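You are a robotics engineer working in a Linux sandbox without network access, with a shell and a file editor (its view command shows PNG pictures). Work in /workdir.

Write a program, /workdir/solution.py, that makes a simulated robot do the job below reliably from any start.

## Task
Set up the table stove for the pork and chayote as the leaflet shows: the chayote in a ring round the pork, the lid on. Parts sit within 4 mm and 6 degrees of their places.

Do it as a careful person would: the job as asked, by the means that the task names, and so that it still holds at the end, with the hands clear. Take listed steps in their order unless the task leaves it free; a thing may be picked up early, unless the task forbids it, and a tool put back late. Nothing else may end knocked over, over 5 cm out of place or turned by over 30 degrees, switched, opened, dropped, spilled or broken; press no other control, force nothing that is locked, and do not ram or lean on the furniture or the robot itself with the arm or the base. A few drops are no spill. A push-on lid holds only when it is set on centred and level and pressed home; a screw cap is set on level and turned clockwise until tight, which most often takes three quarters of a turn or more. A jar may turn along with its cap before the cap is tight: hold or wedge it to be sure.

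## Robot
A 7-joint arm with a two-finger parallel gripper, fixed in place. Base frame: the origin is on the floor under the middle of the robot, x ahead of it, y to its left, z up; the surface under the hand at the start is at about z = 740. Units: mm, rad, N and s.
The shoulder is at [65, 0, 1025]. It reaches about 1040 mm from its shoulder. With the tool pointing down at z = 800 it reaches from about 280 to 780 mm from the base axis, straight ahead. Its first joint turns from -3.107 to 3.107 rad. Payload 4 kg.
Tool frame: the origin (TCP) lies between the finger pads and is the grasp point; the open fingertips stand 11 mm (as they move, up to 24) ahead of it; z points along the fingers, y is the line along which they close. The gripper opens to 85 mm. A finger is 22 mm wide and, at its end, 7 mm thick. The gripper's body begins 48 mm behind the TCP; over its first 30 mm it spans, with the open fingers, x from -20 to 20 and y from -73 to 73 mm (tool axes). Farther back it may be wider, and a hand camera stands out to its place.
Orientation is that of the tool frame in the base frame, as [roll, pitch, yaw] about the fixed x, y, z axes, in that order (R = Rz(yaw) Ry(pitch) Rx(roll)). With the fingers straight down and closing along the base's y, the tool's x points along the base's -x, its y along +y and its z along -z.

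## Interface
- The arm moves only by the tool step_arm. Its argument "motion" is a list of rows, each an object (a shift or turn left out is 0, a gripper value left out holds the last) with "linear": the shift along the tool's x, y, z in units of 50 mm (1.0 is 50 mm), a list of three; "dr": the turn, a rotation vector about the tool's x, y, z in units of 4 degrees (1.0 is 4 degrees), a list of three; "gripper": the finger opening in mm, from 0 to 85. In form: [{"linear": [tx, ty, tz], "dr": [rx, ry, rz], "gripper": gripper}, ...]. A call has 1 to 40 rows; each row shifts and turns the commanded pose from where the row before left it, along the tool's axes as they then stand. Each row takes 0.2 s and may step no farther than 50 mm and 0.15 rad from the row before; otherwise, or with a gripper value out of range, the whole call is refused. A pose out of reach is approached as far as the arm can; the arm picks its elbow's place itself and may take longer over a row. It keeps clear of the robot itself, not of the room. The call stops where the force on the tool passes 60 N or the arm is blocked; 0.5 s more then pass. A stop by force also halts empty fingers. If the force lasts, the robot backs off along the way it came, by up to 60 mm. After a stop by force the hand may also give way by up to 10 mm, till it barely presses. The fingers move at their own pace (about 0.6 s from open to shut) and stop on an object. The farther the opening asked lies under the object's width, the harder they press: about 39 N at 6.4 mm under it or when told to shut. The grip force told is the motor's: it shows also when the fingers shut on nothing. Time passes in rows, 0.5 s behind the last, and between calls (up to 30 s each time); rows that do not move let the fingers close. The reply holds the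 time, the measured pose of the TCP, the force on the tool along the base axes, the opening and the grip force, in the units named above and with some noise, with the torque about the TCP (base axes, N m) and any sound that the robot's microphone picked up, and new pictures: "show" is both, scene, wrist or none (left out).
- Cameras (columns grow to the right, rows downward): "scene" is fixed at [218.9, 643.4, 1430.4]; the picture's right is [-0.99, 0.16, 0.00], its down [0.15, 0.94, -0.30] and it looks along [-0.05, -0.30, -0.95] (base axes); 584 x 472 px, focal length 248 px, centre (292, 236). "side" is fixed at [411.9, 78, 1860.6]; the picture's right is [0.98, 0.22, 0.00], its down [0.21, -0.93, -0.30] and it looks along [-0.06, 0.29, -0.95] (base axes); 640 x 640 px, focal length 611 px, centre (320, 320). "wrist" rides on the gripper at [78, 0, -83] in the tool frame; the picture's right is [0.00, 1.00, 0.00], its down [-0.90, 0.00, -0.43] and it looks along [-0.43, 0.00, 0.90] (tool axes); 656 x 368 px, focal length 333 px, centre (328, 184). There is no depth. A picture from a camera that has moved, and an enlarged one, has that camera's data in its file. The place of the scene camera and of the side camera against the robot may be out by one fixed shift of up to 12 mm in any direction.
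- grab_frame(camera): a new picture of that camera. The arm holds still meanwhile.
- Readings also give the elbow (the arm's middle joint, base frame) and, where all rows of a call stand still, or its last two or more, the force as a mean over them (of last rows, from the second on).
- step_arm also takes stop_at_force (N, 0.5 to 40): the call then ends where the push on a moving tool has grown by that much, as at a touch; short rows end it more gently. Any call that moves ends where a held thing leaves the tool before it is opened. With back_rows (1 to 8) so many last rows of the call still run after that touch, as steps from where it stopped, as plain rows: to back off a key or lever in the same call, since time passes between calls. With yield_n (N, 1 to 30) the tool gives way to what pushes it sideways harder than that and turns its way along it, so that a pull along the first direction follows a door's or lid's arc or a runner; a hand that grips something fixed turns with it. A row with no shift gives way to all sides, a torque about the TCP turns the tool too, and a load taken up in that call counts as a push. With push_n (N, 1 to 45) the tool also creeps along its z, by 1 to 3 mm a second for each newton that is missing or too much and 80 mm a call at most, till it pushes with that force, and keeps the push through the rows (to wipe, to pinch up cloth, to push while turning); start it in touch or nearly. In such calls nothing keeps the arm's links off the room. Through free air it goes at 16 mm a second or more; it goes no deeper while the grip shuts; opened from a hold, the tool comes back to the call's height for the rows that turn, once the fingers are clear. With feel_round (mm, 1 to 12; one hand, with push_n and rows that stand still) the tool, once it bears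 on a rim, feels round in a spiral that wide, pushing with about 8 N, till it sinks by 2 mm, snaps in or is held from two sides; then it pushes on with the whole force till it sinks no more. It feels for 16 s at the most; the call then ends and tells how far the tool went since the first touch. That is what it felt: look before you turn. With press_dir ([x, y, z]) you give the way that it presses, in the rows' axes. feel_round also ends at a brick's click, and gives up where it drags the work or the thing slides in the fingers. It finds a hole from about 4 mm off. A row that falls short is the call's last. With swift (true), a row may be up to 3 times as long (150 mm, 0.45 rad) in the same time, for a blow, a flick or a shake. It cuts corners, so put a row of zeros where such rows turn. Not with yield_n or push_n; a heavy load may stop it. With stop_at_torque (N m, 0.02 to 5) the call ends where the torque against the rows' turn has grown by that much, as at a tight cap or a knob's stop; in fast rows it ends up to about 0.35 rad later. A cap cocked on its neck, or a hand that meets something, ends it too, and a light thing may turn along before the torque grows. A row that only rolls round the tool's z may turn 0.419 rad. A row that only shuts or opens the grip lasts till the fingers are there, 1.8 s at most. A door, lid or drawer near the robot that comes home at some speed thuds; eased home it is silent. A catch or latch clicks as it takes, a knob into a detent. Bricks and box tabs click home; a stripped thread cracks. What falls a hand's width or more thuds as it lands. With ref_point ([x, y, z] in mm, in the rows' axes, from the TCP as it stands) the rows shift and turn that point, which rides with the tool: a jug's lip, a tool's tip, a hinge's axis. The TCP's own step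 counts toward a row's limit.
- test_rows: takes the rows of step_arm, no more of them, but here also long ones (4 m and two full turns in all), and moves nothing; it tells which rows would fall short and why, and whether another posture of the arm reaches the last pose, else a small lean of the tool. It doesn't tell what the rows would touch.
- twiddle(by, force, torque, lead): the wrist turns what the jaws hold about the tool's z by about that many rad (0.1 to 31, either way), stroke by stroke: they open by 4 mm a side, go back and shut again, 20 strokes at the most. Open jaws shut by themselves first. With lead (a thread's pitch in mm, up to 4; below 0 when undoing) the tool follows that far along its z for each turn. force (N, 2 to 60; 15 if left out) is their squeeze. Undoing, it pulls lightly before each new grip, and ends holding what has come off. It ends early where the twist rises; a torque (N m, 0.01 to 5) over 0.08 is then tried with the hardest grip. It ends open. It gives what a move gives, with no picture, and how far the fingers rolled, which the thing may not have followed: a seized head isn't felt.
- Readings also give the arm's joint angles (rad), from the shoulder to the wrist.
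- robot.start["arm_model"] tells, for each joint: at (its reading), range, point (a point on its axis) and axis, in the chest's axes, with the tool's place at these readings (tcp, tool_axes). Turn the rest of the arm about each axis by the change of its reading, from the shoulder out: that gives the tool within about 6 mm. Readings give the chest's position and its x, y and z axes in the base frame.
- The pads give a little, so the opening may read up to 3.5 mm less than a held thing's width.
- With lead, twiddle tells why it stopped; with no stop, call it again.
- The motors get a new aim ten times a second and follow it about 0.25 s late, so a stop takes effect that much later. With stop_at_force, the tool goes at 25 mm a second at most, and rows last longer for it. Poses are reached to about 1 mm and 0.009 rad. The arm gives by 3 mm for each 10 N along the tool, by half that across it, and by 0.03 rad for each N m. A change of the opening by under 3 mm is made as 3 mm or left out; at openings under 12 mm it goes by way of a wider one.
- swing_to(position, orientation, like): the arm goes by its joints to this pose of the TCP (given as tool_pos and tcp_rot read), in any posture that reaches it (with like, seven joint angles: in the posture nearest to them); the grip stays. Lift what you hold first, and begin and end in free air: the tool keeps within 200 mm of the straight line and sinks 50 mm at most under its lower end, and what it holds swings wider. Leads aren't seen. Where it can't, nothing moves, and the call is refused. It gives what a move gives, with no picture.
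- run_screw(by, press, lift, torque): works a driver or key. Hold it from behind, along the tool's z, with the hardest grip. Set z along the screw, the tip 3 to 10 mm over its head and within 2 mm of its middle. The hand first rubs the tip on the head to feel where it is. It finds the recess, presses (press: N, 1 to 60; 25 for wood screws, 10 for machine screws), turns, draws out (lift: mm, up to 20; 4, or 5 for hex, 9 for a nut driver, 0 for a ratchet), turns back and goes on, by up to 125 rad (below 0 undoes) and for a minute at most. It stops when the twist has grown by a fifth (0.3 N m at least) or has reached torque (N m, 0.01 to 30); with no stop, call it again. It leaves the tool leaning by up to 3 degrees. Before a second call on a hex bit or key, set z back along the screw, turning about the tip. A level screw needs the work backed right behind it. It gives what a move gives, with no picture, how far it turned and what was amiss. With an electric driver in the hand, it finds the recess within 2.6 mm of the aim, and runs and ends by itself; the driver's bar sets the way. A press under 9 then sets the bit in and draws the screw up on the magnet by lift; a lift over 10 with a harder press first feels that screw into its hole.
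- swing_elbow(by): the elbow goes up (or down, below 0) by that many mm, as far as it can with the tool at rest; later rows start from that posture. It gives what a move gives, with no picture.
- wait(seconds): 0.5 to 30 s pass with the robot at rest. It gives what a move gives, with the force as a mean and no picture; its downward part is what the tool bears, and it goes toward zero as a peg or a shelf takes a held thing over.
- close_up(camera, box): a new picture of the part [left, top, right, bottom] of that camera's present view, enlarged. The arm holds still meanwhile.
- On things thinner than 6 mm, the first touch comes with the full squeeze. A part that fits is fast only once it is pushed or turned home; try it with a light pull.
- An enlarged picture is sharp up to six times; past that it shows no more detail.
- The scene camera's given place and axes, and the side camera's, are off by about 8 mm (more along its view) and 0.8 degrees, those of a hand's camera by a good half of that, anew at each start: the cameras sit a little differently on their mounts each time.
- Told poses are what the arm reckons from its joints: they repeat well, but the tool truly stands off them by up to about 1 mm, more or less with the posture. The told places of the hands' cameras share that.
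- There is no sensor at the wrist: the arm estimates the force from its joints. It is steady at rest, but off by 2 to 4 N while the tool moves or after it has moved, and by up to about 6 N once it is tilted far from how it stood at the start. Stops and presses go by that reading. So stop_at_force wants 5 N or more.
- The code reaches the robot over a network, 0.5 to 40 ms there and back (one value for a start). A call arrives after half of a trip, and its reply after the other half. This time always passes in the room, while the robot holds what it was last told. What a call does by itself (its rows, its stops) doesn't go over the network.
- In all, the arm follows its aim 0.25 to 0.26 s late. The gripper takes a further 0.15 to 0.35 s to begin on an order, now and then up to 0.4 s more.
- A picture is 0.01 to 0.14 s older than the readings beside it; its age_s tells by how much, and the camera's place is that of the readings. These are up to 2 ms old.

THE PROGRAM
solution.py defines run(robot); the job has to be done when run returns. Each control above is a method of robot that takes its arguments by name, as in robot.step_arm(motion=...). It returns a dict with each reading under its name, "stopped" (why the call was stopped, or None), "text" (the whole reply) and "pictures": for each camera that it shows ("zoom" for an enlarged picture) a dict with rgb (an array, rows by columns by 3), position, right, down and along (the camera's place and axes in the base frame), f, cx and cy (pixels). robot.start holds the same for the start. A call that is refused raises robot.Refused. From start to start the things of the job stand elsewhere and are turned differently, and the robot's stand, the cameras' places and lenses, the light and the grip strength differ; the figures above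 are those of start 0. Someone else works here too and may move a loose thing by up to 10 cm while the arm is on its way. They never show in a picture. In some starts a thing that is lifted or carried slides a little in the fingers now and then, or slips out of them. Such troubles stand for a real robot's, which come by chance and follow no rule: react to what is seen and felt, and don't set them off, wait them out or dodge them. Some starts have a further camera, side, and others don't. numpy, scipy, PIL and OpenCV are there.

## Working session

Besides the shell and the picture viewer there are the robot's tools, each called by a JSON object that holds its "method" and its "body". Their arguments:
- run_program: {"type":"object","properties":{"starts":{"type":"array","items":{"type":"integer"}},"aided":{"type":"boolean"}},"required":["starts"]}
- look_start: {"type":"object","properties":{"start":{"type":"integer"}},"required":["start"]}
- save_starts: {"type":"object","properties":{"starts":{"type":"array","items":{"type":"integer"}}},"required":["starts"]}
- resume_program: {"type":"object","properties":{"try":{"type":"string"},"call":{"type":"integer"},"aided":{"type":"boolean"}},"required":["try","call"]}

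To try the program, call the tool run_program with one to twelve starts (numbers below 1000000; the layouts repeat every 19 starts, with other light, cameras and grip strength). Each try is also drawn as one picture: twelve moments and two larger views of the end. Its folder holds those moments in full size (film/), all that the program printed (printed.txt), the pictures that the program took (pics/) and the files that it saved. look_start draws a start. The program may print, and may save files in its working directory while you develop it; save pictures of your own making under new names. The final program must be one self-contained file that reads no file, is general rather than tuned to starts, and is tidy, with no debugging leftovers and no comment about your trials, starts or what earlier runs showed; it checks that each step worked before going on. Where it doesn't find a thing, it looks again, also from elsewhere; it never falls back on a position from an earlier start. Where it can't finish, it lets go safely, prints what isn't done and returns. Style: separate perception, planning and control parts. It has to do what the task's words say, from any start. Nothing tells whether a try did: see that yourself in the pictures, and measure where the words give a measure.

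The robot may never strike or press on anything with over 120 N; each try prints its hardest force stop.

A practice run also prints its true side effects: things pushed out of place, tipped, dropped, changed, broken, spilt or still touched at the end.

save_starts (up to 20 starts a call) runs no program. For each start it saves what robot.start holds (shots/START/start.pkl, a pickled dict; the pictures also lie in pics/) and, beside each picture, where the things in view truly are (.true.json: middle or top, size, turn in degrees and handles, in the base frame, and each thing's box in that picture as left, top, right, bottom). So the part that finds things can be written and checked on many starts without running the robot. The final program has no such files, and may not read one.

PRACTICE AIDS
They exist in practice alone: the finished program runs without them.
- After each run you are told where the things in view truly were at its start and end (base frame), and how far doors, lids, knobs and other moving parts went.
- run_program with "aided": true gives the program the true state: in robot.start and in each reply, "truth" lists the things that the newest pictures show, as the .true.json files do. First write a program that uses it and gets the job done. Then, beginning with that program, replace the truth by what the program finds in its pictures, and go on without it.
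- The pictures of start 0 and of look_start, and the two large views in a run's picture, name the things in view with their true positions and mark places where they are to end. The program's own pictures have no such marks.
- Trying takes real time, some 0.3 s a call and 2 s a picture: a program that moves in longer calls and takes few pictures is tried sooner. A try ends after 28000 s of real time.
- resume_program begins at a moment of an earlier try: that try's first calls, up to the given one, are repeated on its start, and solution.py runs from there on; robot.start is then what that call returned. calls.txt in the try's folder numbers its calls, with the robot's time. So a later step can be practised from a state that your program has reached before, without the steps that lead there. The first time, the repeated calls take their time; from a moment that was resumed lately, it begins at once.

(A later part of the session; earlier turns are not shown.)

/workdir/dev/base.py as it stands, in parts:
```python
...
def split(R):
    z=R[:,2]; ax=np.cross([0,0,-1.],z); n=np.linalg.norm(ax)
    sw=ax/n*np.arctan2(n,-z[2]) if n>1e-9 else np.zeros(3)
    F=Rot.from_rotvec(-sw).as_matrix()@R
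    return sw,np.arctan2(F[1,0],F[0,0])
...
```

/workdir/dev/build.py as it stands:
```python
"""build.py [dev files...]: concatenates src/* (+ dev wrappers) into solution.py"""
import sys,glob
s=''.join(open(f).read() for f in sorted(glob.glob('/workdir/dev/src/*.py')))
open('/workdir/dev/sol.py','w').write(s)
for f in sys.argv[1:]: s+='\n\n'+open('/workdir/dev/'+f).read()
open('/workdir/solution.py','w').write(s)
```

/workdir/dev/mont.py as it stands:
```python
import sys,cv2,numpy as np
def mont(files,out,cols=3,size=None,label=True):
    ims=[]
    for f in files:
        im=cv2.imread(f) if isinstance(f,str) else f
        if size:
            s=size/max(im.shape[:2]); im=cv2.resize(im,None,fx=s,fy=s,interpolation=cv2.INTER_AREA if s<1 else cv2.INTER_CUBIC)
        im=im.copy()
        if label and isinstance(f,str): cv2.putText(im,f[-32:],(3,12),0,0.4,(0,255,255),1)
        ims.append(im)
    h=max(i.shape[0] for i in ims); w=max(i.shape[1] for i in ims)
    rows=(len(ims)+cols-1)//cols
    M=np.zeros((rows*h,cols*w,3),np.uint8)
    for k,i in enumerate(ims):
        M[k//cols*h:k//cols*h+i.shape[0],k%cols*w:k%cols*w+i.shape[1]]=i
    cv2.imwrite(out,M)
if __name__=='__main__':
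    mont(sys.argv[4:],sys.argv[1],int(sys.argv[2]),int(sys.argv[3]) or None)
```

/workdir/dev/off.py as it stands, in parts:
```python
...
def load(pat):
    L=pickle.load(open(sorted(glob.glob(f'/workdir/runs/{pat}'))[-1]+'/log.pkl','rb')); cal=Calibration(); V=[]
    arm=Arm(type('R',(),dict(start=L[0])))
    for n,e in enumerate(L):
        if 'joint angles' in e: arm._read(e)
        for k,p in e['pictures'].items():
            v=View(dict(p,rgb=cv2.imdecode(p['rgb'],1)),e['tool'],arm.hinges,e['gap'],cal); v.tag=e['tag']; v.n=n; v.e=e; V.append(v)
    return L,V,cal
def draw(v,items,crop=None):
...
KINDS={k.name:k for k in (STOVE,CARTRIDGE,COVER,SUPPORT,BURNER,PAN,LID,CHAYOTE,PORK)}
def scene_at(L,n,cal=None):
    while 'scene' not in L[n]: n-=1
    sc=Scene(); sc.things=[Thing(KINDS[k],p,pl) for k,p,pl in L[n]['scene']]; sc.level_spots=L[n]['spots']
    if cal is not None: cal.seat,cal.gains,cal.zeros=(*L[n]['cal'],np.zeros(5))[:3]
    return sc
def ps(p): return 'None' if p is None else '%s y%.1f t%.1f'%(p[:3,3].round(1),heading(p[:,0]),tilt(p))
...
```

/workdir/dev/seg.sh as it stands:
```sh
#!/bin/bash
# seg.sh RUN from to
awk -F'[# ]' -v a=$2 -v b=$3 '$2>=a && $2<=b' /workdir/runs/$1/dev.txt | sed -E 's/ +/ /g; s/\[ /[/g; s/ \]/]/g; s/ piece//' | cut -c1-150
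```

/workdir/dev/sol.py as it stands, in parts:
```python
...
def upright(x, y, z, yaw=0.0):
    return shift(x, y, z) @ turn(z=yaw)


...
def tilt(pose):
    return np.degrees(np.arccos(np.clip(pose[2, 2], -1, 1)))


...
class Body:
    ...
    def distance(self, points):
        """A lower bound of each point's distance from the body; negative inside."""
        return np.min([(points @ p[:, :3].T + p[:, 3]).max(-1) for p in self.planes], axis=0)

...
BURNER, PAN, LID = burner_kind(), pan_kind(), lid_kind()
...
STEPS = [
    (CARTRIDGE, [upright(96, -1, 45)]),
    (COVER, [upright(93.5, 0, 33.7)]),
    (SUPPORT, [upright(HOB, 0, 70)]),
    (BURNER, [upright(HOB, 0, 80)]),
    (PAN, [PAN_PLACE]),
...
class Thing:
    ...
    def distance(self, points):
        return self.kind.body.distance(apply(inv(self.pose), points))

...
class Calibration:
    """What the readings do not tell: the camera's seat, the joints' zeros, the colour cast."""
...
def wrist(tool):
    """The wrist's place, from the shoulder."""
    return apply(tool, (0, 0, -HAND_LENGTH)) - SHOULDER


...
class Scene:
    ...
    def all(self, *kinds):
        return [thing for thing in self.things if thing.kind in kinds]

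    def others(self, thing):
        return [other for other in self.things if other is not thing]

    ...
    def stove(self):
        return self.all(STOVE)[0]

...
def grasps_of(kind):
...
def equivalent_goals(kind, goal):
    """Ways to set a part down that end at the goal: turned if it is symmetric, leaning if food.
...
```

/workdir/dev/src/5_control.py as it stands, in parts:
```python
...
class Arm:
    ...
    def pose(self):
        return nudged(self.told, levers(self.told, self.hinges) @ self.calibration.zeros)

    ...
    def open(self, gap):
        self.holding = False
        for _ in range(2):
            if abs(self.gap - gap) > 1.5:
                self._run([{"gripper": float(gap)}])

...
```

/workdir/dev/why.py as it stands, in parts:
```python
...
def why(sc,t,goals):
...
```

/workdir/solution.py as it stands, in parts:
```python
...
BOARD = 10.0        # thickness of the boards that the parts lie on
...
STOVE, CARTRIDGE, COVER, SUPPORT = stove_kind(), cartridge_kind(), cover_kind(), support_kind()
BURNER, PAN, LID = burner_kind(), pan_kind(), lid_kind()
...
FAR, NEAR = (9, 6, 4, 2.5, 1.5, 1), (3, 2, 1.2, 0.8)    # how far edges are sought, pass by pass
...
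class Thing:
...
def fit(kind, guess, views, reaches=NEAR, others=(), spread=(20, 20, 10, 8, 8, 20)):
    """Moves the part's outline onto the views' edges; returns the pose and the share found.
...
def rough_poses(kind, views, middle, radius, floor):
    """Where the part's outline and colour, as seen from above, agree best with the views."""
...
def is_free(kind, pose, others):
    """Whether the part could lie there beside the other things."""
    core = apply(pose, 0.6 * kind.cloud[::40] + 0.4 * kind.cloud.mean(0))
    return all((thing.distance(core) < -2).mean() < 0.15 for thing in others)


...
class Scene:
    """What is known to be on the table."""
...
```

```bash
cd /workdir/dev; for s in 3 5 120 149; do echo "== $s"; grep -n "TRANSFER lid" -m1 -A32 ../runs/044_start$s/dev.txt | cut -c1-170; tail -2 ../runs/044_start$s/dev.txt | cut -c1-200; done
```

```text
== 3
165:#508 TRANSFER lid cost 0.0/0.0 w 35.5 open 55 lean 0/0 reach 536/597 [ 0.   0.  58.3] 55.0
166-#512   glance lid 0.87 [ 0.1  0.1  0.3 -0.   0.   0. ]
167-#514   glance lid 0.85 [ 0.  -0.1  0.2  0.   0.   0. ]
168-#515   close 0.0 -> 35.5 23.7
169-#516 !! DROP lid 0.43
170-#517 !! transfer raised Slipped() None 54.7 0.0
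171-#517 !! search lid [ 562.9  -57.1 1020.7]
172-#523   find_part lid 0.45 [ 557.  -102.9  788.8] y0.0 t16.9 
173-#529  inspect lid [87] [ 557.  -105.9  790.4] y-0.1 t23.4 
174-#535   stands stove 0.72 [ 0.9 -0.1  0.   0.   0.   0.1]
175-#535  inspect cartridge cover [81] [576.   19.1 773.9] y-90.3 t0.0 ERR [ 1.1 -1.  -0.1] yaw -0.4 tilt 0/0
176-#542   stands pan 0.68 [ 0.  -0.5 -0.  -0.  -0.  -0. ]
177-#549  inspect lid [86] [ 557.1 -105.8  790.4] y-0.1 t23.4 
178-#549 TRANSFER lid cost 2.4/0.0 w 35.5 open 55 lean 23/0 reach 566/597 [ 0.   0.  58.3] 55.0
179-#552   glance lid 0.76 [-0.  -0.3  0.2  0.3  0.1  0. ]
180-#554   glance lid 0.79 [ 0.2 -0.3  0.3  0.3  0.1  0. ]
181-#555   close 0.0 -> 35.3 23.7
182-#558   glance lid 0.71 [ 0.7  0.1  0.2  0.4 -0.1  0. ]
183-#558   put change [ 0.3 -0.  -0.3 -0.1  0.4 -0.2] hold 
184-#560   set_down [-0.5  0.2 -0. ] 35.3 23.4 [1.1, 0.8, -1.9]
185-#569   stands stove 0.66 [-0.4 -0.1 -0.   0.  -0.  -0. ]
186-#569  inspect lid [78] [576.6 163.1 907.5] y60.3 t0.0 
187-#569  => misfit 0.6 0.0 [-0.4  0.3  0.1]  [78] 
188-#575   stands stove 0.79 [0.4 0.2 0.  0.  0.  0. ]
189-#575  inspect cartridge cover [76] [576.2  19.3 773.7] y-90.3 t0.0 ERR [ 1.3 -0.9 -0.3] yaw -0.4 tilt 0/0
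190-The stove is set up; each part was measured in its place.
191-#575 END t 1098.6 cpu 168 pics 218
The stove is set up; each part was measured in its place.
#575 END t 1098.6 cpu 168 pics 218
== 5
189:#548 TRANSFER lid cost 0.0/0.0 w 35.5 open 55 lean 0/0 reach 585/682 [-0.   0.  58.3] 55.0
190-#552   glance lid 0.86 [-0.1  0.   0.2 -0.   0.  -0. ]
191-#554   glance lid 0.85 [ 0.2  0.   0.2 -0.   0.1  0. ]
192-#555   close 0.0 -> 35.6 29.1
193-#556 !! DROP lid 0.78
194-#557 !! transfer raised Slipped() None 54.7 0.1
195-#557 !! search lid [ 310.8  558.4 1021.2]
196-#565   find_part lid 0.00 None 
197-#591   find_part lid 0.45 [423.5 405.6 773.7] y0.7 t13.8 
198-#598   stands stove 0.71 [ 1.3  0.4  0.  -0.   0.  -0.1]
199-#598  inspect cartridge cover [65] [386.5 499.6 774.3] y-41.9 t0.0 ERR [-0.   0.6  0.3] yaw -0.4 tilt 0/0
200-#606   stands pan 0.64 [-0.3 -0.8 -0.   0.  -0.  -0.1]
201-#612  inspect lid [84] [426.3 401.3 794.8] y2.0 t26.3 
202-#612 TRANSFER lid cost 2.7/0.0 w 35.5 open 55 lean 26/0 reach 511/682 [-0.   0.  58.3] 55.0
203-#615   glance lid 0.87 [0.2 0.1 0.1 0.1 0.2 0. ]
204-#617   glance lid 0.83 [0.2 0.2 0.2 0.  0.1 0. ]
205-#618   close 0.0 -> 35.6 28.9
206-#621   glance lid 0.74 [ 0.4 -0.3  0.4  0.3 -0.   0. ]
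207-#621   put change [-0.5 -0.1 -0.6 -0.2  0.1  0. ] hold 
208-#623   set_down [-0.4  0.2 -0.6] 35.6 28.9 [1.3, -1.8, 3.5]
209-#635   stands stove 0.72 [ 0.5 -0.3 -0.  -0.   0.  -0.2]
210-#635  inspect lid [80] [278.9 595.  907.5] y-0.0 t0.0 
211-#635  => misfit 0.7 0.0 [-0.7  0.2 -0.5]  [80] 
212-#642   stands stove 0.72 [ 1.   0.3  0.  -0.   0.  -0. ]
213-#642  inspect cartridge cover [81] [386.5 499.8 773.9] y-41.8 t0.0 ERR [-0.   0.8 -0.1] yaw -0.3 tilt 0/0
214-The stove is set up; each part was measured in its place.
215-#642 END t 1343.5 cpu 207 pics 228
The stove is set up; each part was measured in its place.
#642 END t 1343.5 cpu 207 pics 228
== 120
183:#575 TRANSFER lid cost 0.0/0.0 w 35.5 open 55 lean 0/0 reach 593/653 [-0.   0.  58.3] 55.0
184-#579   glance lid 0.92 [ 0.3  0.3 -0.  -0.   0.1  0. ]
185-#581   glance lid 0.85 [ 0.4  0.4  0.  -0.   0.1 -0. ]
186-#582   close 0.0 -> 36.1 31.4
187-#585   glance lid 0.81 [ 1.   0.   0.1  0.1 -0.2  0. ]
188-#585   put change [-0.4  0.  -0.9 -0.   0.1 -0.4] hold 
189-#587   set_down [ 0.3  0.1 -0.2] 36.1 31.4 [1.6, -0.4, -1.8]
190-#597   stands stove 0.71 [-0.3  0.   0.   0.  -0.   0.1]
191-#597  inspect lid [81] [340.2 534.2 907.6] y-0.0 t0.5 
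192-#597  => misfit 0.8 0.5 [-0.3  0.8 -0. ]  [81] 
193-#604   stands stove 0.77 [ 0.   0.2 -0.   0.   0.   0. ]
194-#604  inspect cartridge cover [80] [445.9 435.5 774. ] y-42.7 t0.3 ERR [0.7 0.  0. ] yaw 0.2 tilt 0/0
195-The stove is set up; each part was measured in its place.
196-#604 END t 1202.7 cpu 192 pics 222
The stove is set up; each part was measured in its place.
#604 END t 1202.7 cpu 192 pics 222
== 149
206:#642 TRANSFER lid cost 0.0/0.0 w 35.5 open 55 lean 0/0 reach 496/649 [ 0.   0.  58.3] 55.0
207-#646   glance lid 0.86 [ 0.1 -0.1  0.7 -0.1  0.  -0. ]
208-#648   glance lid 0.85 [ 0.3 -0.3  0.5 -0.   0.1  0. ]
209-#649   close 0.0 -> 35.7 33.4
210-#650 !! DROP lid 0.57
211-#651 !! transfer raised Slipped() None 54.8 0.1
212-#653 !! search lid [ 563.9  160.3 1019.6]
213-#659   find_part lid 0.00 None 
214-#684   find_part lid 0.00 None 
215-#690   stands stove 0.58 [ 0.1 -0.2 -0.   0.  -0.   0.1]
216-#690  inspect cartridge cover [66] [578.5 152.2 773.7] y-89.9 t0.0 ERR [-0.3  0.5 -0.3] yaw 0.0 tilt 0/0
217-#696   stands stove 0.61 [-0.1 -0.1 -0.   0.  -0.  -0.1]
218-#696  inspect cartridge cover [66] [578.5 152.3 773.5] y-90.0 t0.0 ERR [-0.3  0.6 -0.5] yaw -0.0 tilt 0/0
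219-#696 TRANSFER cartridge cover cost 5.5/5.0 w 50.0 open 70 lean 0/0 reach 551/553 [19.   0.  73.7] 55.0
220-#700   glance cartrid 0.51 [ 0.7 -0.   0.3  0.1 -0.3  0.1]
221-#702 !! transfer raised Blocked('the fingers met something') stopped in row 4: the force on the tool changed by as much as was asked; the commanded pose now lies on t
222-#710   stands stove 0.61 [-0.2 -0.5 -0.   0.  -0.  -0. ]
223-#710  inspect cartridge cover [66] [578.  152.1 773.5] y-89.9 t0.0 ERR [ 0.3  0.4 -0.5] yaw 0.0 tilt 0/0
224-#710 TRANSFER cartridge cover cost 13.5/5.0 w 50.0 open 70 lean 0/0 reach 551/553 [19.   0.  73.7] 55.0
225-#713   glance cartrid 0.54 [-0.2  0.3  0.5 -0.2 -0.1  0.1]
226-#715 !! transfer raised Blocked('the fingers met something') stopped in row 4: the force on the tool changed by as much as was asked; the commanded pose now lies on t
227-#724   stands stove 0.60 [ 0.  -0.2 -0.  -0.  -0.  -0. ]
228-#724  inspect cartridge cover [65] [578.2 151.6 773.6] y-90.1 t0.0 ERR [ 0.4 -0.1 -0.4] yaw -0.1 tilt 0/0
229-#724 TRANSFER cartridge cover cost 21.5/5.0 w 50.0 open 70 lean 0/0 reach 551/553 [19.   0.  73.7] 55.0
230-#727   glance cartrid 0.55 [ 0.1  0.   0.2 -0.3 -0.2  0.2]
231-#729 !! transfer raised Blocked('the fingers met something') stopped in row 2: the held thing left the tool; the commanded pose is now the measured one 66.7 2.4
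232-#737   stands stove 0.59 [-0.2 -0.  -0.   0.   0.  -0. ]
233-#737  inspect cartridge cover [66] [578.3 151.6 773.6] y-90.1 t0.0 ERR [ 0.5 -0.1 -0.4] yaw -0.2 tilt 0/0
234-#737 TRANSFER cartridge cover cost 24.3/9.1 w 50.0 open 70 lean 33/33 reach 527/528 [30.5  0.  76.2] 55.0
235-#740   glance cartrid 0.42 [ 0.1  0.1  0.6 -0.2  0.1  0.3]
236-#742 !! transfer raised Blocked('the fingers met something') stopped in row 3: the force on the tool changed by as much as was asked; the commanded pose now lies on t
237-#750   stands stove 0.65 [-0.4 -0.2 -0.  -0.  -0.  -0. ]
238-#750  inspect cartridge cover [66] [578.2 151.7 773.9] y-90.1 t0.0 ERR [ 0.4  0.  -0.1] yaw -0.2 tilt 0/0
Not done: cartridge cover, lid (a cartridge cover would not go into its place).
#852 END t 1732.0 cpu 261 pics 294
```

```bash
cd /workdir/dev; cat > e1.py <<'EOF'
from why import *
ims=[]
for run,n in (('044_start2',297),('044_start145',270),('044_start143',287),('044_start149',659),('044_start5',565)):
    L,V,cal=load(run); sc=scene_at(L,n,cal)
    vs=[v for v in V if v.n<=n][-3:]
    ims+=[v.rgb[...,::-1].copy() for v in vs]
    if n in (297,270):
        t=sc.all(BURNER)[0]; goal=sc.stove.pose@dict(STEPS)[BURNER][0]
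        why(sc,t,equivalent_goals(BURNER,goal)); print(sc.table,[(o.kind.name,round(float(o.distance(t.origin)))) for o in sc.others(t) if o.distance(t.origin)<100])
        print(sorted((round(norm(wrist(t.pose@g.pose))),round(180-tilt(t.pose@g.pose))) for g in grasps_of(BURNER))[:40:4])
    del L,V
mont(ims,'/tmp/m.png',3,520)
EOF
python e1.py
```

```text
burner head [768.6 407.4 749.7] y-1.5 t20.6 0 {'strain': 792}
740.0049044462927 [('lid', 26)]
[(751, 12), (752, 16), (753, 12), (753, 16), (775, 14), (776, 14), (776, 23), (777, 23), (796, 5), (796, 10)]
burner head [678.7 402.6 739.6] y0.0 t0.0 0 {'strain': 492, 'take': 300}
739.613931352778 [('lid', 46)]
[(560, 33), (560, 33), (564, 33), (564, 33), (584, 33), (584, 33), (596, 33), (596, 33), (600, 25), (600, 25)]
```

View /tmp/m.png

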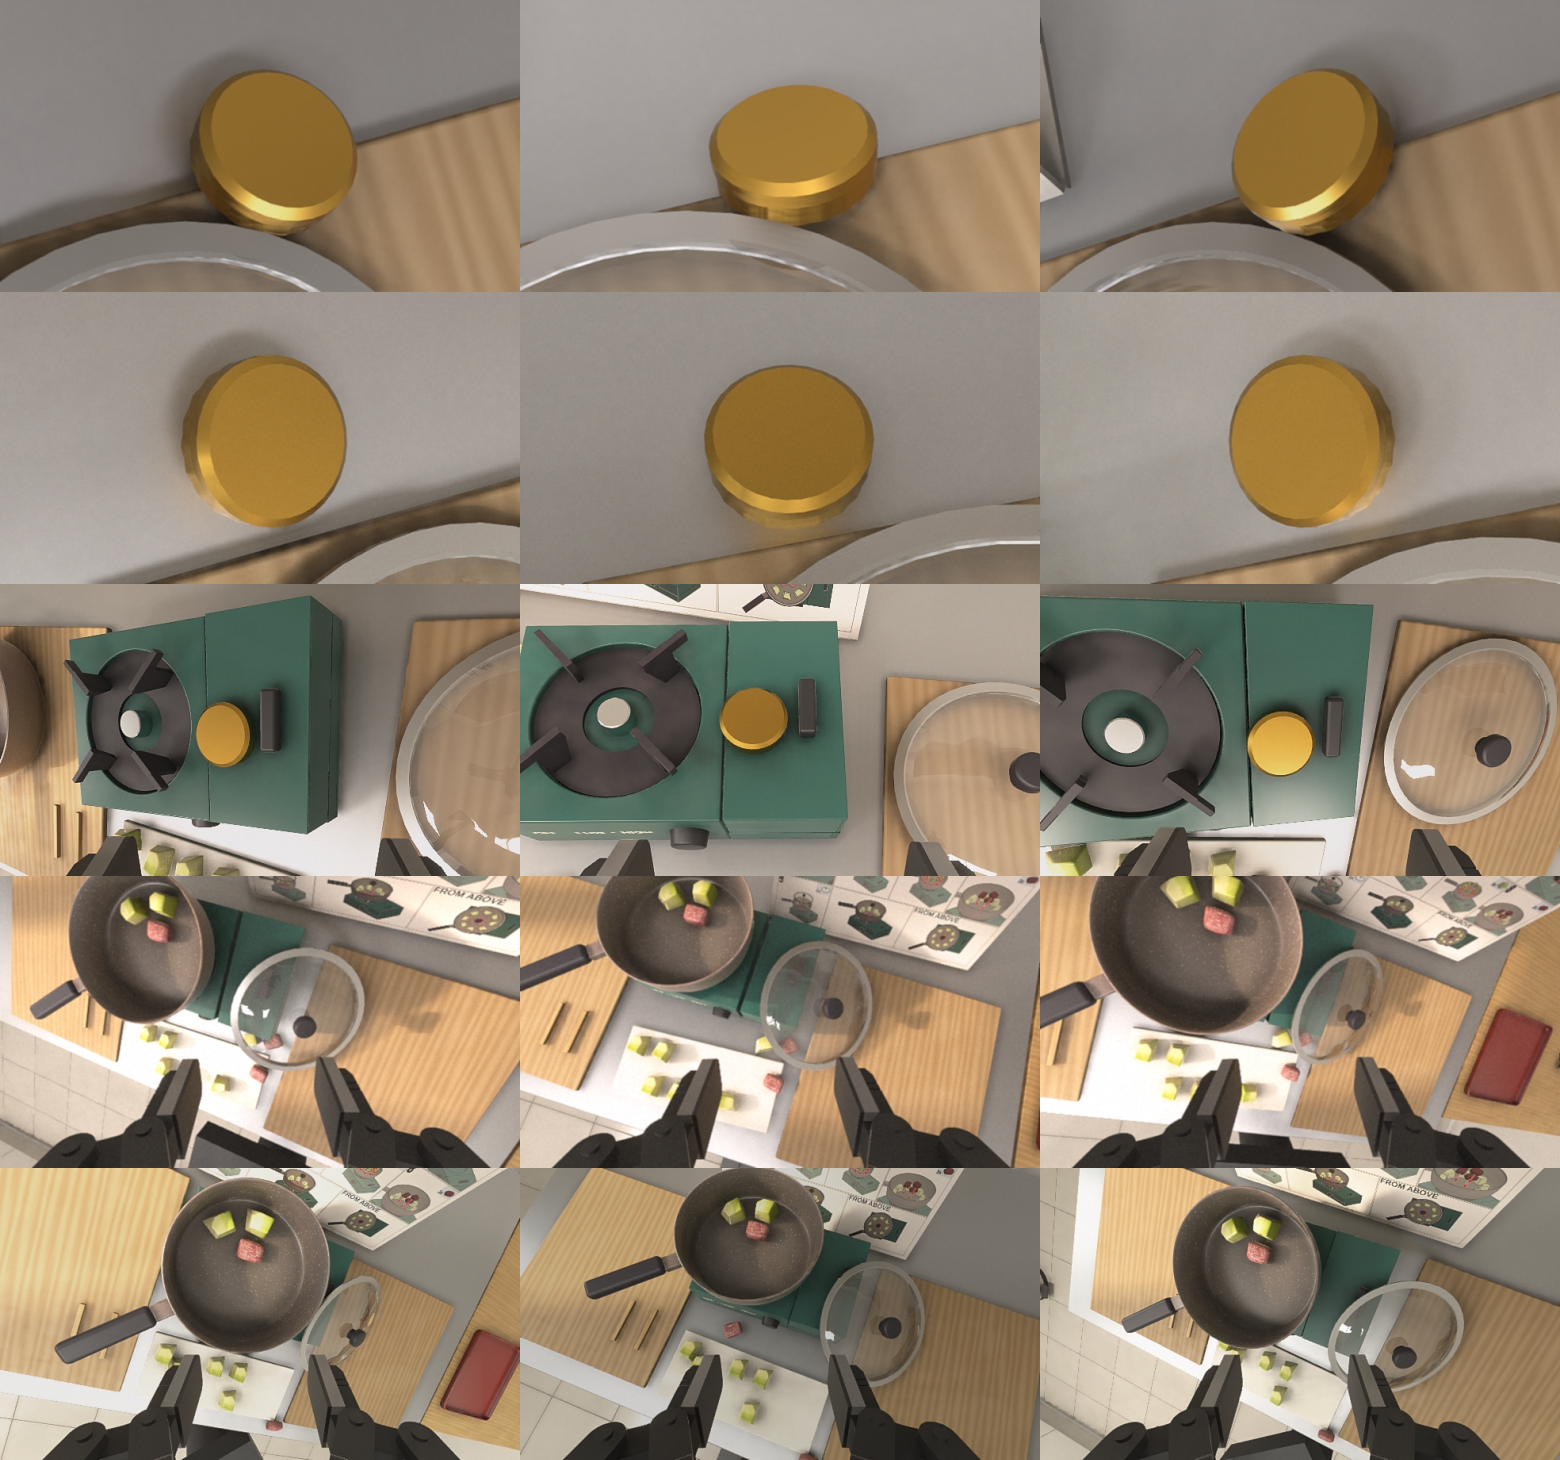

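```bash
cd /workdir/dev; cp -r src src_044
cat > e2.py <<'EOF'
from off import *
cases=[]
for run in sorted(glob.glob('/workdir/runs/044_*')):
    name=run.split('/')[-1]
    L,V,cal=load(name)
    txt=open(run+'/dev.txt').read().splitlines()
    for i,l in enumerate(txt):
        if '!! search' in l and 'piece' not in l:
            n=int(l.split()[0][1:]); kind=[k for k in KINDS.values() if ' search '+k.name+' [' in l or ' search '+k.name+' None' in l][0]
            if 'None' in l: continue
            near=np.array(l.split('[')[1].split(']')[0].split(),float)
            m=int(txt[i+1].split()[0][1:])
            sc=scene_at(L,n,cal); vs=[v for v in V if n<v.n<=m]
            later=[x for x in txt[i+1:] if ' inspect '+kind.name+' [' in x][:1]
            c=Calibration(cal.seat.copy(),cal.zeros.copy(),cal.gains.copy())
            import copy
            ws=[]
            for v in vs:
                w=copy.copy(v); w.calibration=c; del w.e; ws.append(w)
            cases.append((name,n,kind.name,near,[(t.kind.name,t.pose,t.placed) for t in sc.things],ws,later))
            print(name,n,kind.name,len(vs),txt[i+1][:90],'|',later[0][:80] if later else None)
    del L,V
pickle.dump(cases,open('searches.pkl','wb'))
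EOF
python e2.py
```

```text
044_start0 141 cartridge cover 3 #147   find_part cartridge cover 0.38 [703.8  54.5 740.5] y-110.7 t9.4 ERR [ 28.6 -59.3  - | #185  inspect cartridge cover [69] [678.3 112.2 755.2] y161.3 t8.6 ERR [ 0.9 -2.
044_start120 102 gas cartridge 3 #109   find_part gas cartridge 0.94 [345.1 483.6 850.8] y-47.9 t8.0 ERR [-0.2 -0.8 -0.2] y | #116  inspect gas cartridge [90] [345.3 483.4 851.3] y-47.8 t8.0 ERR [ 0.  -1.  
044_start120 189 pan support 3 #195   find_part pan support 0.00 None  | #259  inspect pan support [69] [344.1 277.3 750.3] y1.9 t0.0 ERR [ 0.5 -0.1  0.3
044_start143 133 cartridge cover 3 #139   find_part cartridge cover 0.92 [488.9 273.1 778. ] y-38.9 t27.7 ERR [-0.3 -1.2  0.3 | #146  inspect cartridge cover [91] [489.2 273.1 778.1] y-38.7 t28.0 ERR [ 0.  -1
044_start143 197 pan support 3 #203   find_part pan support 0.68 [335.8 308.3 754.4] y68.6 t13.0 ERR [ 0.5 -0.7 -1.1] yaw | #209  inspect pan support [56] [335.6 308.5 755.1] y68.6 t12.9 ERR [ 0.3 -0.6 -0
044_start143 269 burner head 3 #275   find_part burner head 0.61 [393.  461.8 822.5] y-0.0 t0.8 ERR [ 1.1  0.1 -1.5] yaw  | #281  inspect burner head [92] [393.  461.7 823.7] y-0.0 t0.0 ERR [ 1.  -0.  -0.
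044_start145 167 pan support 3 #173   find_part pan support 0.75 [437.2 176.3 749.2] y52.4 t0.1 ERR [ 0.3  0.  -0.8] yaw  | #180  inspect pan support [67] [437.1 176.1 749.7] y52.4 t0.0 ERR [ 0.2 -0.2 -0.
044_start145 237 burner head 3 #243   find_part burner head 0.60 [678.1 403.2 740.9] y0.7 t13.8 ERR [ 0.4 -1.   0.7] yaw  | #249  inspect burner head [83] [678.6 402.6 740. ] y0.0 t0.0 ERR [-0.1  0.1 -0. 
044_start149 121 cartridge cover 3 #127   find_part cartridge cover 0.86 [563.6 123.3 764.7] y-105.7 t23.5 ERR [ 0.1  0.1 -2. | #133  inspect cartridge cover [81] [563.7 123.3 765.3] y-105.5 t23.9 ERR [ 0.1  
044_start149 215 burner head 3 #221   find_part burner head 0.64 [ 618.6 -172.8  751. ] y0.0 t2.9 ERR [-0.5  0.1  1. ] ya | #227  inspect burner head [78] [ 618.9 -173.4  749.2] y0.0 t0.0 ERR [-0.3 -0.1 -
044_start149 290 pan 3 #296   find_part pan 0.70 [536.  503.9 749.8] y-79.8 t0.7 ERR [-110.4  -63.6    0.6] yaw 1 | #302  inspect pan [62] [536.3 503.9 750.5] y-79.3 t0.0 ERR [-110.4  -64.3    0.5
044_start149 653 lid 3 #659   find_part lid 0.00 None  | None
044_start2 103 gas cartridge 3 #110   find_part gas cartridge 0.81 [ 89.6 606.7 782.6] y-44.7 t0.1 ERR [-0.5 -0.4 -0.4] y | #118  inspect gas cartridge [81] [ 89.7 606.5 783. ] y-44.5 t0.0 ERR [-0.3 -0.5 
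044_start2 191 pan support 3 #198   find_part pan support 0.66 [415.  501.9 824.1] y21.4 t1.4 ERR [0.3 0.5 0.1] yaw 0.3 | #205  inspect pan support [61] [414.9 501.7 824. ] y21.4 t1.3 ERR [ 0.3  0.4 -0.
044_start2 264 burner head 3 #270   find_part burner head 0.70 [768.9 407.2 748.8] y-2.1 t21.9 ERR [ 0.9 -0.1 -0.7] yaw | #276  inspect burner head [85] [768.9 407.5 749.5] y-1.4 t20.5 ERR [ 0.5  0.4 -0
044_start3 133 cartridge cover 3 #139   find_part cartridge cover 0.91 [ 534.6 -136.1  765.9] y-121.4 t12.6 ERR [ 0.6 -0.2  | #145  inspect cartridge cover [89] [ 534.3 -136.3  766.2] y-121.5 t13.0 ERR [ 0.
044_start3 196 pan support 3 #202   find_part pan support 0.77 [520.   64.  830.4] y63.1 t7.0 ERR [-0.  -0.8  0.2] yaw  | #208  inspect pan support [63] [520.   64.2 830.6] y63.1 t7.0 ERR [ 0.  -0.5  0.
044_start3 517 lid 3 #523   find_part lid 0.45 [ 557.  -102.9  788.8] y0.0 t16.9  | #529  inspect lid [87] [ 557.  -105.9  790.4] y-0.1 t23.4 
044_start5 125 cartridge cover 3 #131   find_part cartridge cover 0.89 [517.7 165.8 758. ] y-51.7 t9.0 ERR [ 0.3 -0.2 -0.3] | #137  inspect cartridge cover [77] [517.4 166.2 758.3] y-51.6 t9.6 ERR [ 0.1 -0.
044_start5 181 pan support 3 #187   find_part pan support 0.76 [356.3 230.3 749.8] y0.1 t0.0 ERR [ 0.4  0.6 -0.2] yaw - | #193  inspect pan support [66] [356.2 230.4 750.3] y0.1 t0.0 ERR [0.3 0.7 0.3] y
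044_start5 253 burner head 3 #259   find_part burner head 0.62 [383.3 351.5 748.4] y0.0 t1.4 ERR [ 0.6  0.4 -1.6] yaw 0 | #265  inspect burner head [91] [383.3 351.1 750. ] y-0.0 t0.0 ERR [ 0.5  0.2 -0.
044_start5 557 lid 3 #565   find_part lid 0.00 None  | #612  inspect lid [84] [426.3 401.3 794.8] y2.0 t26.3 
```

```bash
cd /workdir/dev; cat > e3.py <<'EOF'
from off import *
import sys
cases=pickle.load(open('searches.pkl','rb'))
for name,n,kn,near,things,vs,later in cases:
    kind=KINDS[kn]
    if kind is not LID and not (name.endswith('120') and kind is SUPPORT): continue
    sc=Scene(); sc.things=[Thing(KINDS[k],p,pl) for k,p,pl in things]
    print(name,kn,later[0][:90] if later else None, near)
    floors = sc.table + np.array([BOARD, 45, 80, 117] + [165] * (kind is LID))
    target=np.r_[near[:2],sc.table+40]
    R=[]
    for f in floors:
        for i,g in enumerate(rough_poses(kind,vs,target,330,f)):
            p,s=fit(kind,g,vs,FAR,sc.things); p2,s2=fit(kind,p,vs,FAR,sc.things); p3,s3=fit(kind,g,vs,(25,18,13)+FAR,sc.things,(30,30,30,20,20,20))
            R.append((s,f,i,g,p,s2,p2,s3,p3))
    for s,f,i,g,p,s2,p2,s3,p3 in sorted(R,key=lambda r:-max(r[0],r[7]))[:6]:
        print('  %.0f #%d %s | %.2f %s %s| %.2f t%.0f | %.2f %s'%(f,i,g[:2,3].round(),s,ps(p),is_free(kind,p,sc.things),s2,tilt(p2),s3,ps(p3)),is_free(kind,p3,sc.things))
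EOF
python build.py >/dev/null; cp final_043.py ../solution.py; time python e3.py
```

```text
044_start120 pan support #259  inspect pan support [69] [344.1 277.3 750.3] y1.9 t0.0 ERR [ 0.5 -0.1  0.3] yaw -0.2 [348.  382.1 906.8]
  785 #0 [345. 280.] | 0.74 [344.  277.4 750.3] y1.9 t0.1 False| 0.74 t0 | 0.74 [344.  277.4 750.2] y1.9 t0.1 False
  750 #0 [345. 277.] | 0.74 [344.  277.4 750.2] y1.9 t0.1 False| 0.74 t0 | 0.74 [344.  277.4 750.2] y1.9 t0.1 False
  750 #4 [204. 304.] | 0.27 [200.2 305.9 741.1] y61.7 t2.1 True| 0.27 t3 | 0.31 [208.1 308.6 732.6] y51.5 t15.7 True
  785 #2 [144. 394.] | 0.22 [146.  394.8 783.6] y20.9 t3.2 True| 0.23 t9 | 0.28 [137.1 401.  774.9] y29.9 t15.3 True
  750 #1 [249. 301.] | 0.26 [246.6 300.8 742.5] y77.3 t8.3 True| 0.27 t11 | 0.23 [246.4 300.1 738.2] y76.5 t13.4 True
  750 #3 [264. 337.] | 0.25 [262.3 333.6 744.4] y57.9 t3.7 True| 0.24 t4 | 0.24 [253.  318.7 737.6] y62.8 t16.7 True
044_start149 lid None [ 563.9  160.3 1019.6]
  784 #0 [543.  82.] | 0.31 [539.9  78.1 777.3] y-0.1 t5.1 False| 0.34 t12 | 0.89 [538.9  75.5 795.5] y-1.8 t26.7 True
  749 #0 [537.  73.] | 0.30 [538.9  74.3 760.1] y-0.1 t4.6 True| 0.33 t11 | 0.89 [538.9  75.5 795.5] y-1.8 t26.7 True
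  819 #0 [537.  64.] | 0.27 [535.1  64.9 819.6] y-0.0 t2.7 True| 0.28 t6 | 0.89 [538.9  75.5 795.5] y-1.8 t26.7 True
  904 #0 [573. 313.] | 0.25 [573.3 310.1 906.7] y0.0 t2.1 True| 0.28 t5 | 0.32 [577.1 307.5 911.2] y-0.1 t8.0 True
  784 #3 [603. 349.] | 0.32 [589.7 357.2 799.7] y-0.7 t13.0 False| 0.22 t17 | 0.18 [591.3 376.5 807.5] y-0.7 t26.8 False
  819 #2 [612. 313.] | 0.30 [607.9 312.  820.2] y0.0 t2.7 True| 0.31 t3 | 0.09 [596.6 350.  808.6] y-0.8 t24.7 False
044_start3 lid #529  inspect lid [87] [ 557.  -105.9  790.4] y-0.1 t23.4  [ 562.9  -57.1 1020.7]
  784 #0 [557. -99.] | 0.45 [ 557.  -102.9  788.9] y0.0 t16.8 True| 0.91 t23 | 0.91 [ 557.  -105.7  790. ] y-0.0 t23.3 True
  819 #0 [ 557. -117.] | 0.31 [ 557.  -115.2  811.9] y-0.0 t8.8 True| 0.41 t16 | 0.91 [ 557.  -105.7  790. ] y-0.0 t23.3 True
  856 #1 [ 557. -111.] | 0.15 [ 558.8 -113.3  843.1] y0.0 t3.1 True| 0.17 t11 | 0.91 [ 557.  -105.7  790. ] y-0.0 t23.3 True
  749 #0 [ 557. -102.] | 0.38 [ 557.  -102.4  771.3] y0.2 t13.2 True| 0.91 t23 | 0.91 [ 557.  -105.7  790. ] y-0.0 t23.3 True
  784 #1 [599. 189.] | 0.29 [600.8 200.7 787.9] y0.1 t5.2 False| 0.31 t6 | 0.46 [601.8 201.6 790.5] y1.6 t28.0 False
  784 #4 [377. 144.] | 0.16 [381.1 140.7 786.8] y-0.0 t3.6 True| 0.15 t7 | 0.35 [406.8 179.2 777.2] y-0.2 t14.2 True
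044_start5 lid #612  inspect lid [84] [426.3 401.3 794.8] y2.0 t26.3  [ 310.8  558.4 1021.2]
  785 #1 [428. 393.] | 0.32 [429.1 392.3 788.7] y0.8 t13.9 True| 0.87 t26 | 0.87 [426.5 401.2 794.3] y2.2 t26.1 True
  820 #1 [434. 387.] | 0.21 [433.8 389.6 820.6] y-0.0 t4.5 True| 0.21 t5 | 0.87 [426.4 401.2 794.3] y2.2 t26.1 True
  750 #1 [431. 393.] | 0.29 [429.1 398.8 763.1] y0.2 t10.1 True| 0.39 t16 | 0.87 [426.4 401.2 794.3] y2.2 t26.1 True
  750 #0 [281. 621.] | 0.35 [289.2 612.9 752.4] y0.1 t4.3 False| 0.34 t6 | 0.46 [278.7 627.5 774.9] y6.0 t36.5 False
  820 #2 [410. 429.] | 0.15 [408.3 434.6 824.7] y0.0 t2.2 True| 0.13 t2 | 0.39 [426.5 407.3 797.2] y1.9 t22.3 True
  857 #0 [269. 597.] | 0.32 [273.6 594.6 841. ] y0.6 t13.1 True| 0.32 t12 | 0.29 [266.3 580.8 870.4] y-1.6 t21.2 True
real	0m54.070s
user	0m52.960s
sys	0m0.193s
```

```bash
cd /workdir/dev; sh seg.sh 044_start120 186 275 | cut -c1-170; grep -E "lid|burner" ../runs/044_start120/dev.txt | grep -E "find_part|inspect" | cut -c1-140; cat > e4.py <<'EOF'
from off import *
cases=pickle.load(open('searches.pkl','rb'))
for name,n,kn,near,things,vs,later in cases:
    if name.endswith('120') and kn=='pan support':
        p=upright(344,277.4,750.3,1.9)
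        print([(k,P[:3,3].round()) for k,P,_ in things if not is_free(SUPPORT,p,[Thing(KINDS[k],P)])])
        mont([draw(v,[(KINDS[k],P) for k,P,_ in things if k in('lid','burner head')]) for v in vs],'/tmp/m.png',3,520)
EOF
python e4.py; cat d7.py d5.py
```

```text
#186 !! DROP pan support 0.61
#187 !! transfer raised Slipped() None 27.9 0.2
#189 !! search pan support [348. 382.1 906.8]
#195 find_part pan support 0.00 None 
#221 find_part pan support 0.00 None 
#227 stands stove 0.82 [-0.2 0.1 0. 0. 0. 0.1]
#227 inspect cartridge cover [76] [445.8 435.2 774.1] y-42.6 t0.0 ERR [0.5 -0.4 0.1] yaw 0.3 tilt 0/0
#227 !! search pan support None
#253 find_part pan support 0.30 [345.1 279.2 764.4] y1.6 t7.0 ERR [2.1 -0.8 14.3] yaw -0.5 tilt 7/0
#259 inspect pan support [69] [344.1 277.3 750.3] y1.9 t0.0 ERR [0.5 -0.1 0.3] yaw -0.2 tilt 0/0
#259 TRANSFER pan support cost 0.3/0.0 w 5.8 open 28 lean 0/0 reach 410/574 [37.5 -37.5 42.7] 55.0
#262 glance pan sup 0.73 [0.3 0.2 0.3 -0.1 0.1 0.]
#264 glance pan sup 0.74 [0.1 0.5 0.7 0.1 0.2 0.]
#265 close 0.0 -> 5.9 31.3
#268 glance pan sup 0.72 [0. 0.4 0.4 0.3 -0.2 0.1]
#268 put change [-0.7 0. -0.6 0. -0.1 0.] hold ERR [0.1 -0.7 0.] yaw 0.0 tilt 0/0
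#270 set_down [0.2 0.5 0.6] 5.9 31.1 [0.4, 2.6, -1.1]
#39   find_part lid 0.94 [582.2 264.8 749.7] y-0.0 t0.2 
#39   find_part burner head 0.61 [735.3 173.5 750.3] y-0.6 t11.9 ERR [-1.  -0.4  0.1] yaw 0.4 tilt 12/0
#292  inspect burner head [87] [734.5 173.2 750. ] y-23.3 t0.0 ERR [-0.2 -0.8 -0. ] yaw -0.4 tilt 0/0
#314  inspect burner head [77] [339.8 533.9 819.7] y16.7 t0.0 ERR [ 0.7  0.5 -0.3] yaw -0.4 tilt 0/0
#575  inspect lid [92] [581.9 265.  749.7] y1.9 t0.0 
#597  inspect lid [81] [340.2 534.2 907.6] y-0.0 t0.5 
[('pork piece', array([342., 292., 758.]))]
from off import *
from multiprocessing import Pool
cv2.setNumThreads(1)
def one(d):
    r=d.split('/')[-1]; L,V,cal=load(r); n=[i for i,e in enumerate(L) if e['tag']=='transfer'][0]; sc=scene_at(L,n,cal)
    vs=[v for v in V if v.tag=='sweep' and v.n<40]; out={}; known=[sc.stove]
    for k in (PAN,COVER,LID,SUPPORT,CARTRIDGE,BURNER):
        t=sc.all(k)[0]; seat=sc.stove.pose@dict(STEPS)[k][0]; res=[0,0,0]
        gs=[seat]+poses_near(k,seat,vs)+[g for f in (10,40,80,117) for g in rough_poses(k,vs,sc.stove.origin,750,sc.table+f)]
        for g in gs:
            p,s=fit(k,g,vs,FAR,known)
            if colour_share(k,p,vs)<=.25: continue
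            i=0 if norm(p[:2,3]-t.origin[:2])<40 else 1 if is_free(k,p,known) else 2
            res[i]=max(res[i],s)
        out[k.name]=res; known.append(t)
    print(r,{k[-5:]:np.round(v,2).tolist() for k,v in out.items()},file=open("/tmp/d7.part","a"))
    return r,out
ds={int(d.split('start')[1])%19:d for d in sorted(d[:-8] for d in glob.glob('/workdir/runs/0*/log.pkl')) if '019'<=d.split('/')[-1][:3]!='038'}
with Pool(2,maxtasksperchild=1) as P: R=P.map(one,list(ds.values()),1)
for k in R[0][1]:
    a=np.array([o[k] for r,o in R]); print(k,'true min %.2f | false free max %.2f | false overlapping max %.2f'%(a[:,0].min(),a[:,1].max(),a[:,2].max()),'least lead %.2f'%(a[:,0]-a[:,1:].max(1)).min(),len(a))
from off import *
import re,sys
from multiprocessing import Pool
def one(d):
    r=d.split('/')[-1]; L,V,cal=load(r); out=[]; k=0
    for l in open(d+'/dev.txt'):
        m=re.match(r'#(\d+) +(!! )?inspect (LOST )?([a-z ]+?) \[[\d, ]*\] \[([^\]]*)\]',l)
        if not m or 'piece' in m[4]: continue
        n=int(m[1]); vs=[v for v in V if v.n<=n and v.tag=='inspect'][-3:]
        if vs[-1].n!=n: continue
        s=vs[0].n-1; sc=scene_at(L,s,cal); ts=sc.all(KINDS[m[4]])
        if not ts: continue
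        p=measure_part(ts[0],vs,sc.others(ts[0])); k+=1
        if (p is None)!=bool(m[3]) or (p is not None and norm(p[:3,3]-np.array(m[5].split(),float))>0.7): out.append('%s now %s'%(l.strip()[:70],ps(p)))
    return r,k,out
with Pool(4) as P:
    for r in P.map(one,sorted(glob.glob('/workdir/runs/039*')+glob.glob('/workdir/runs/04[01]*'))): print(*r)
```

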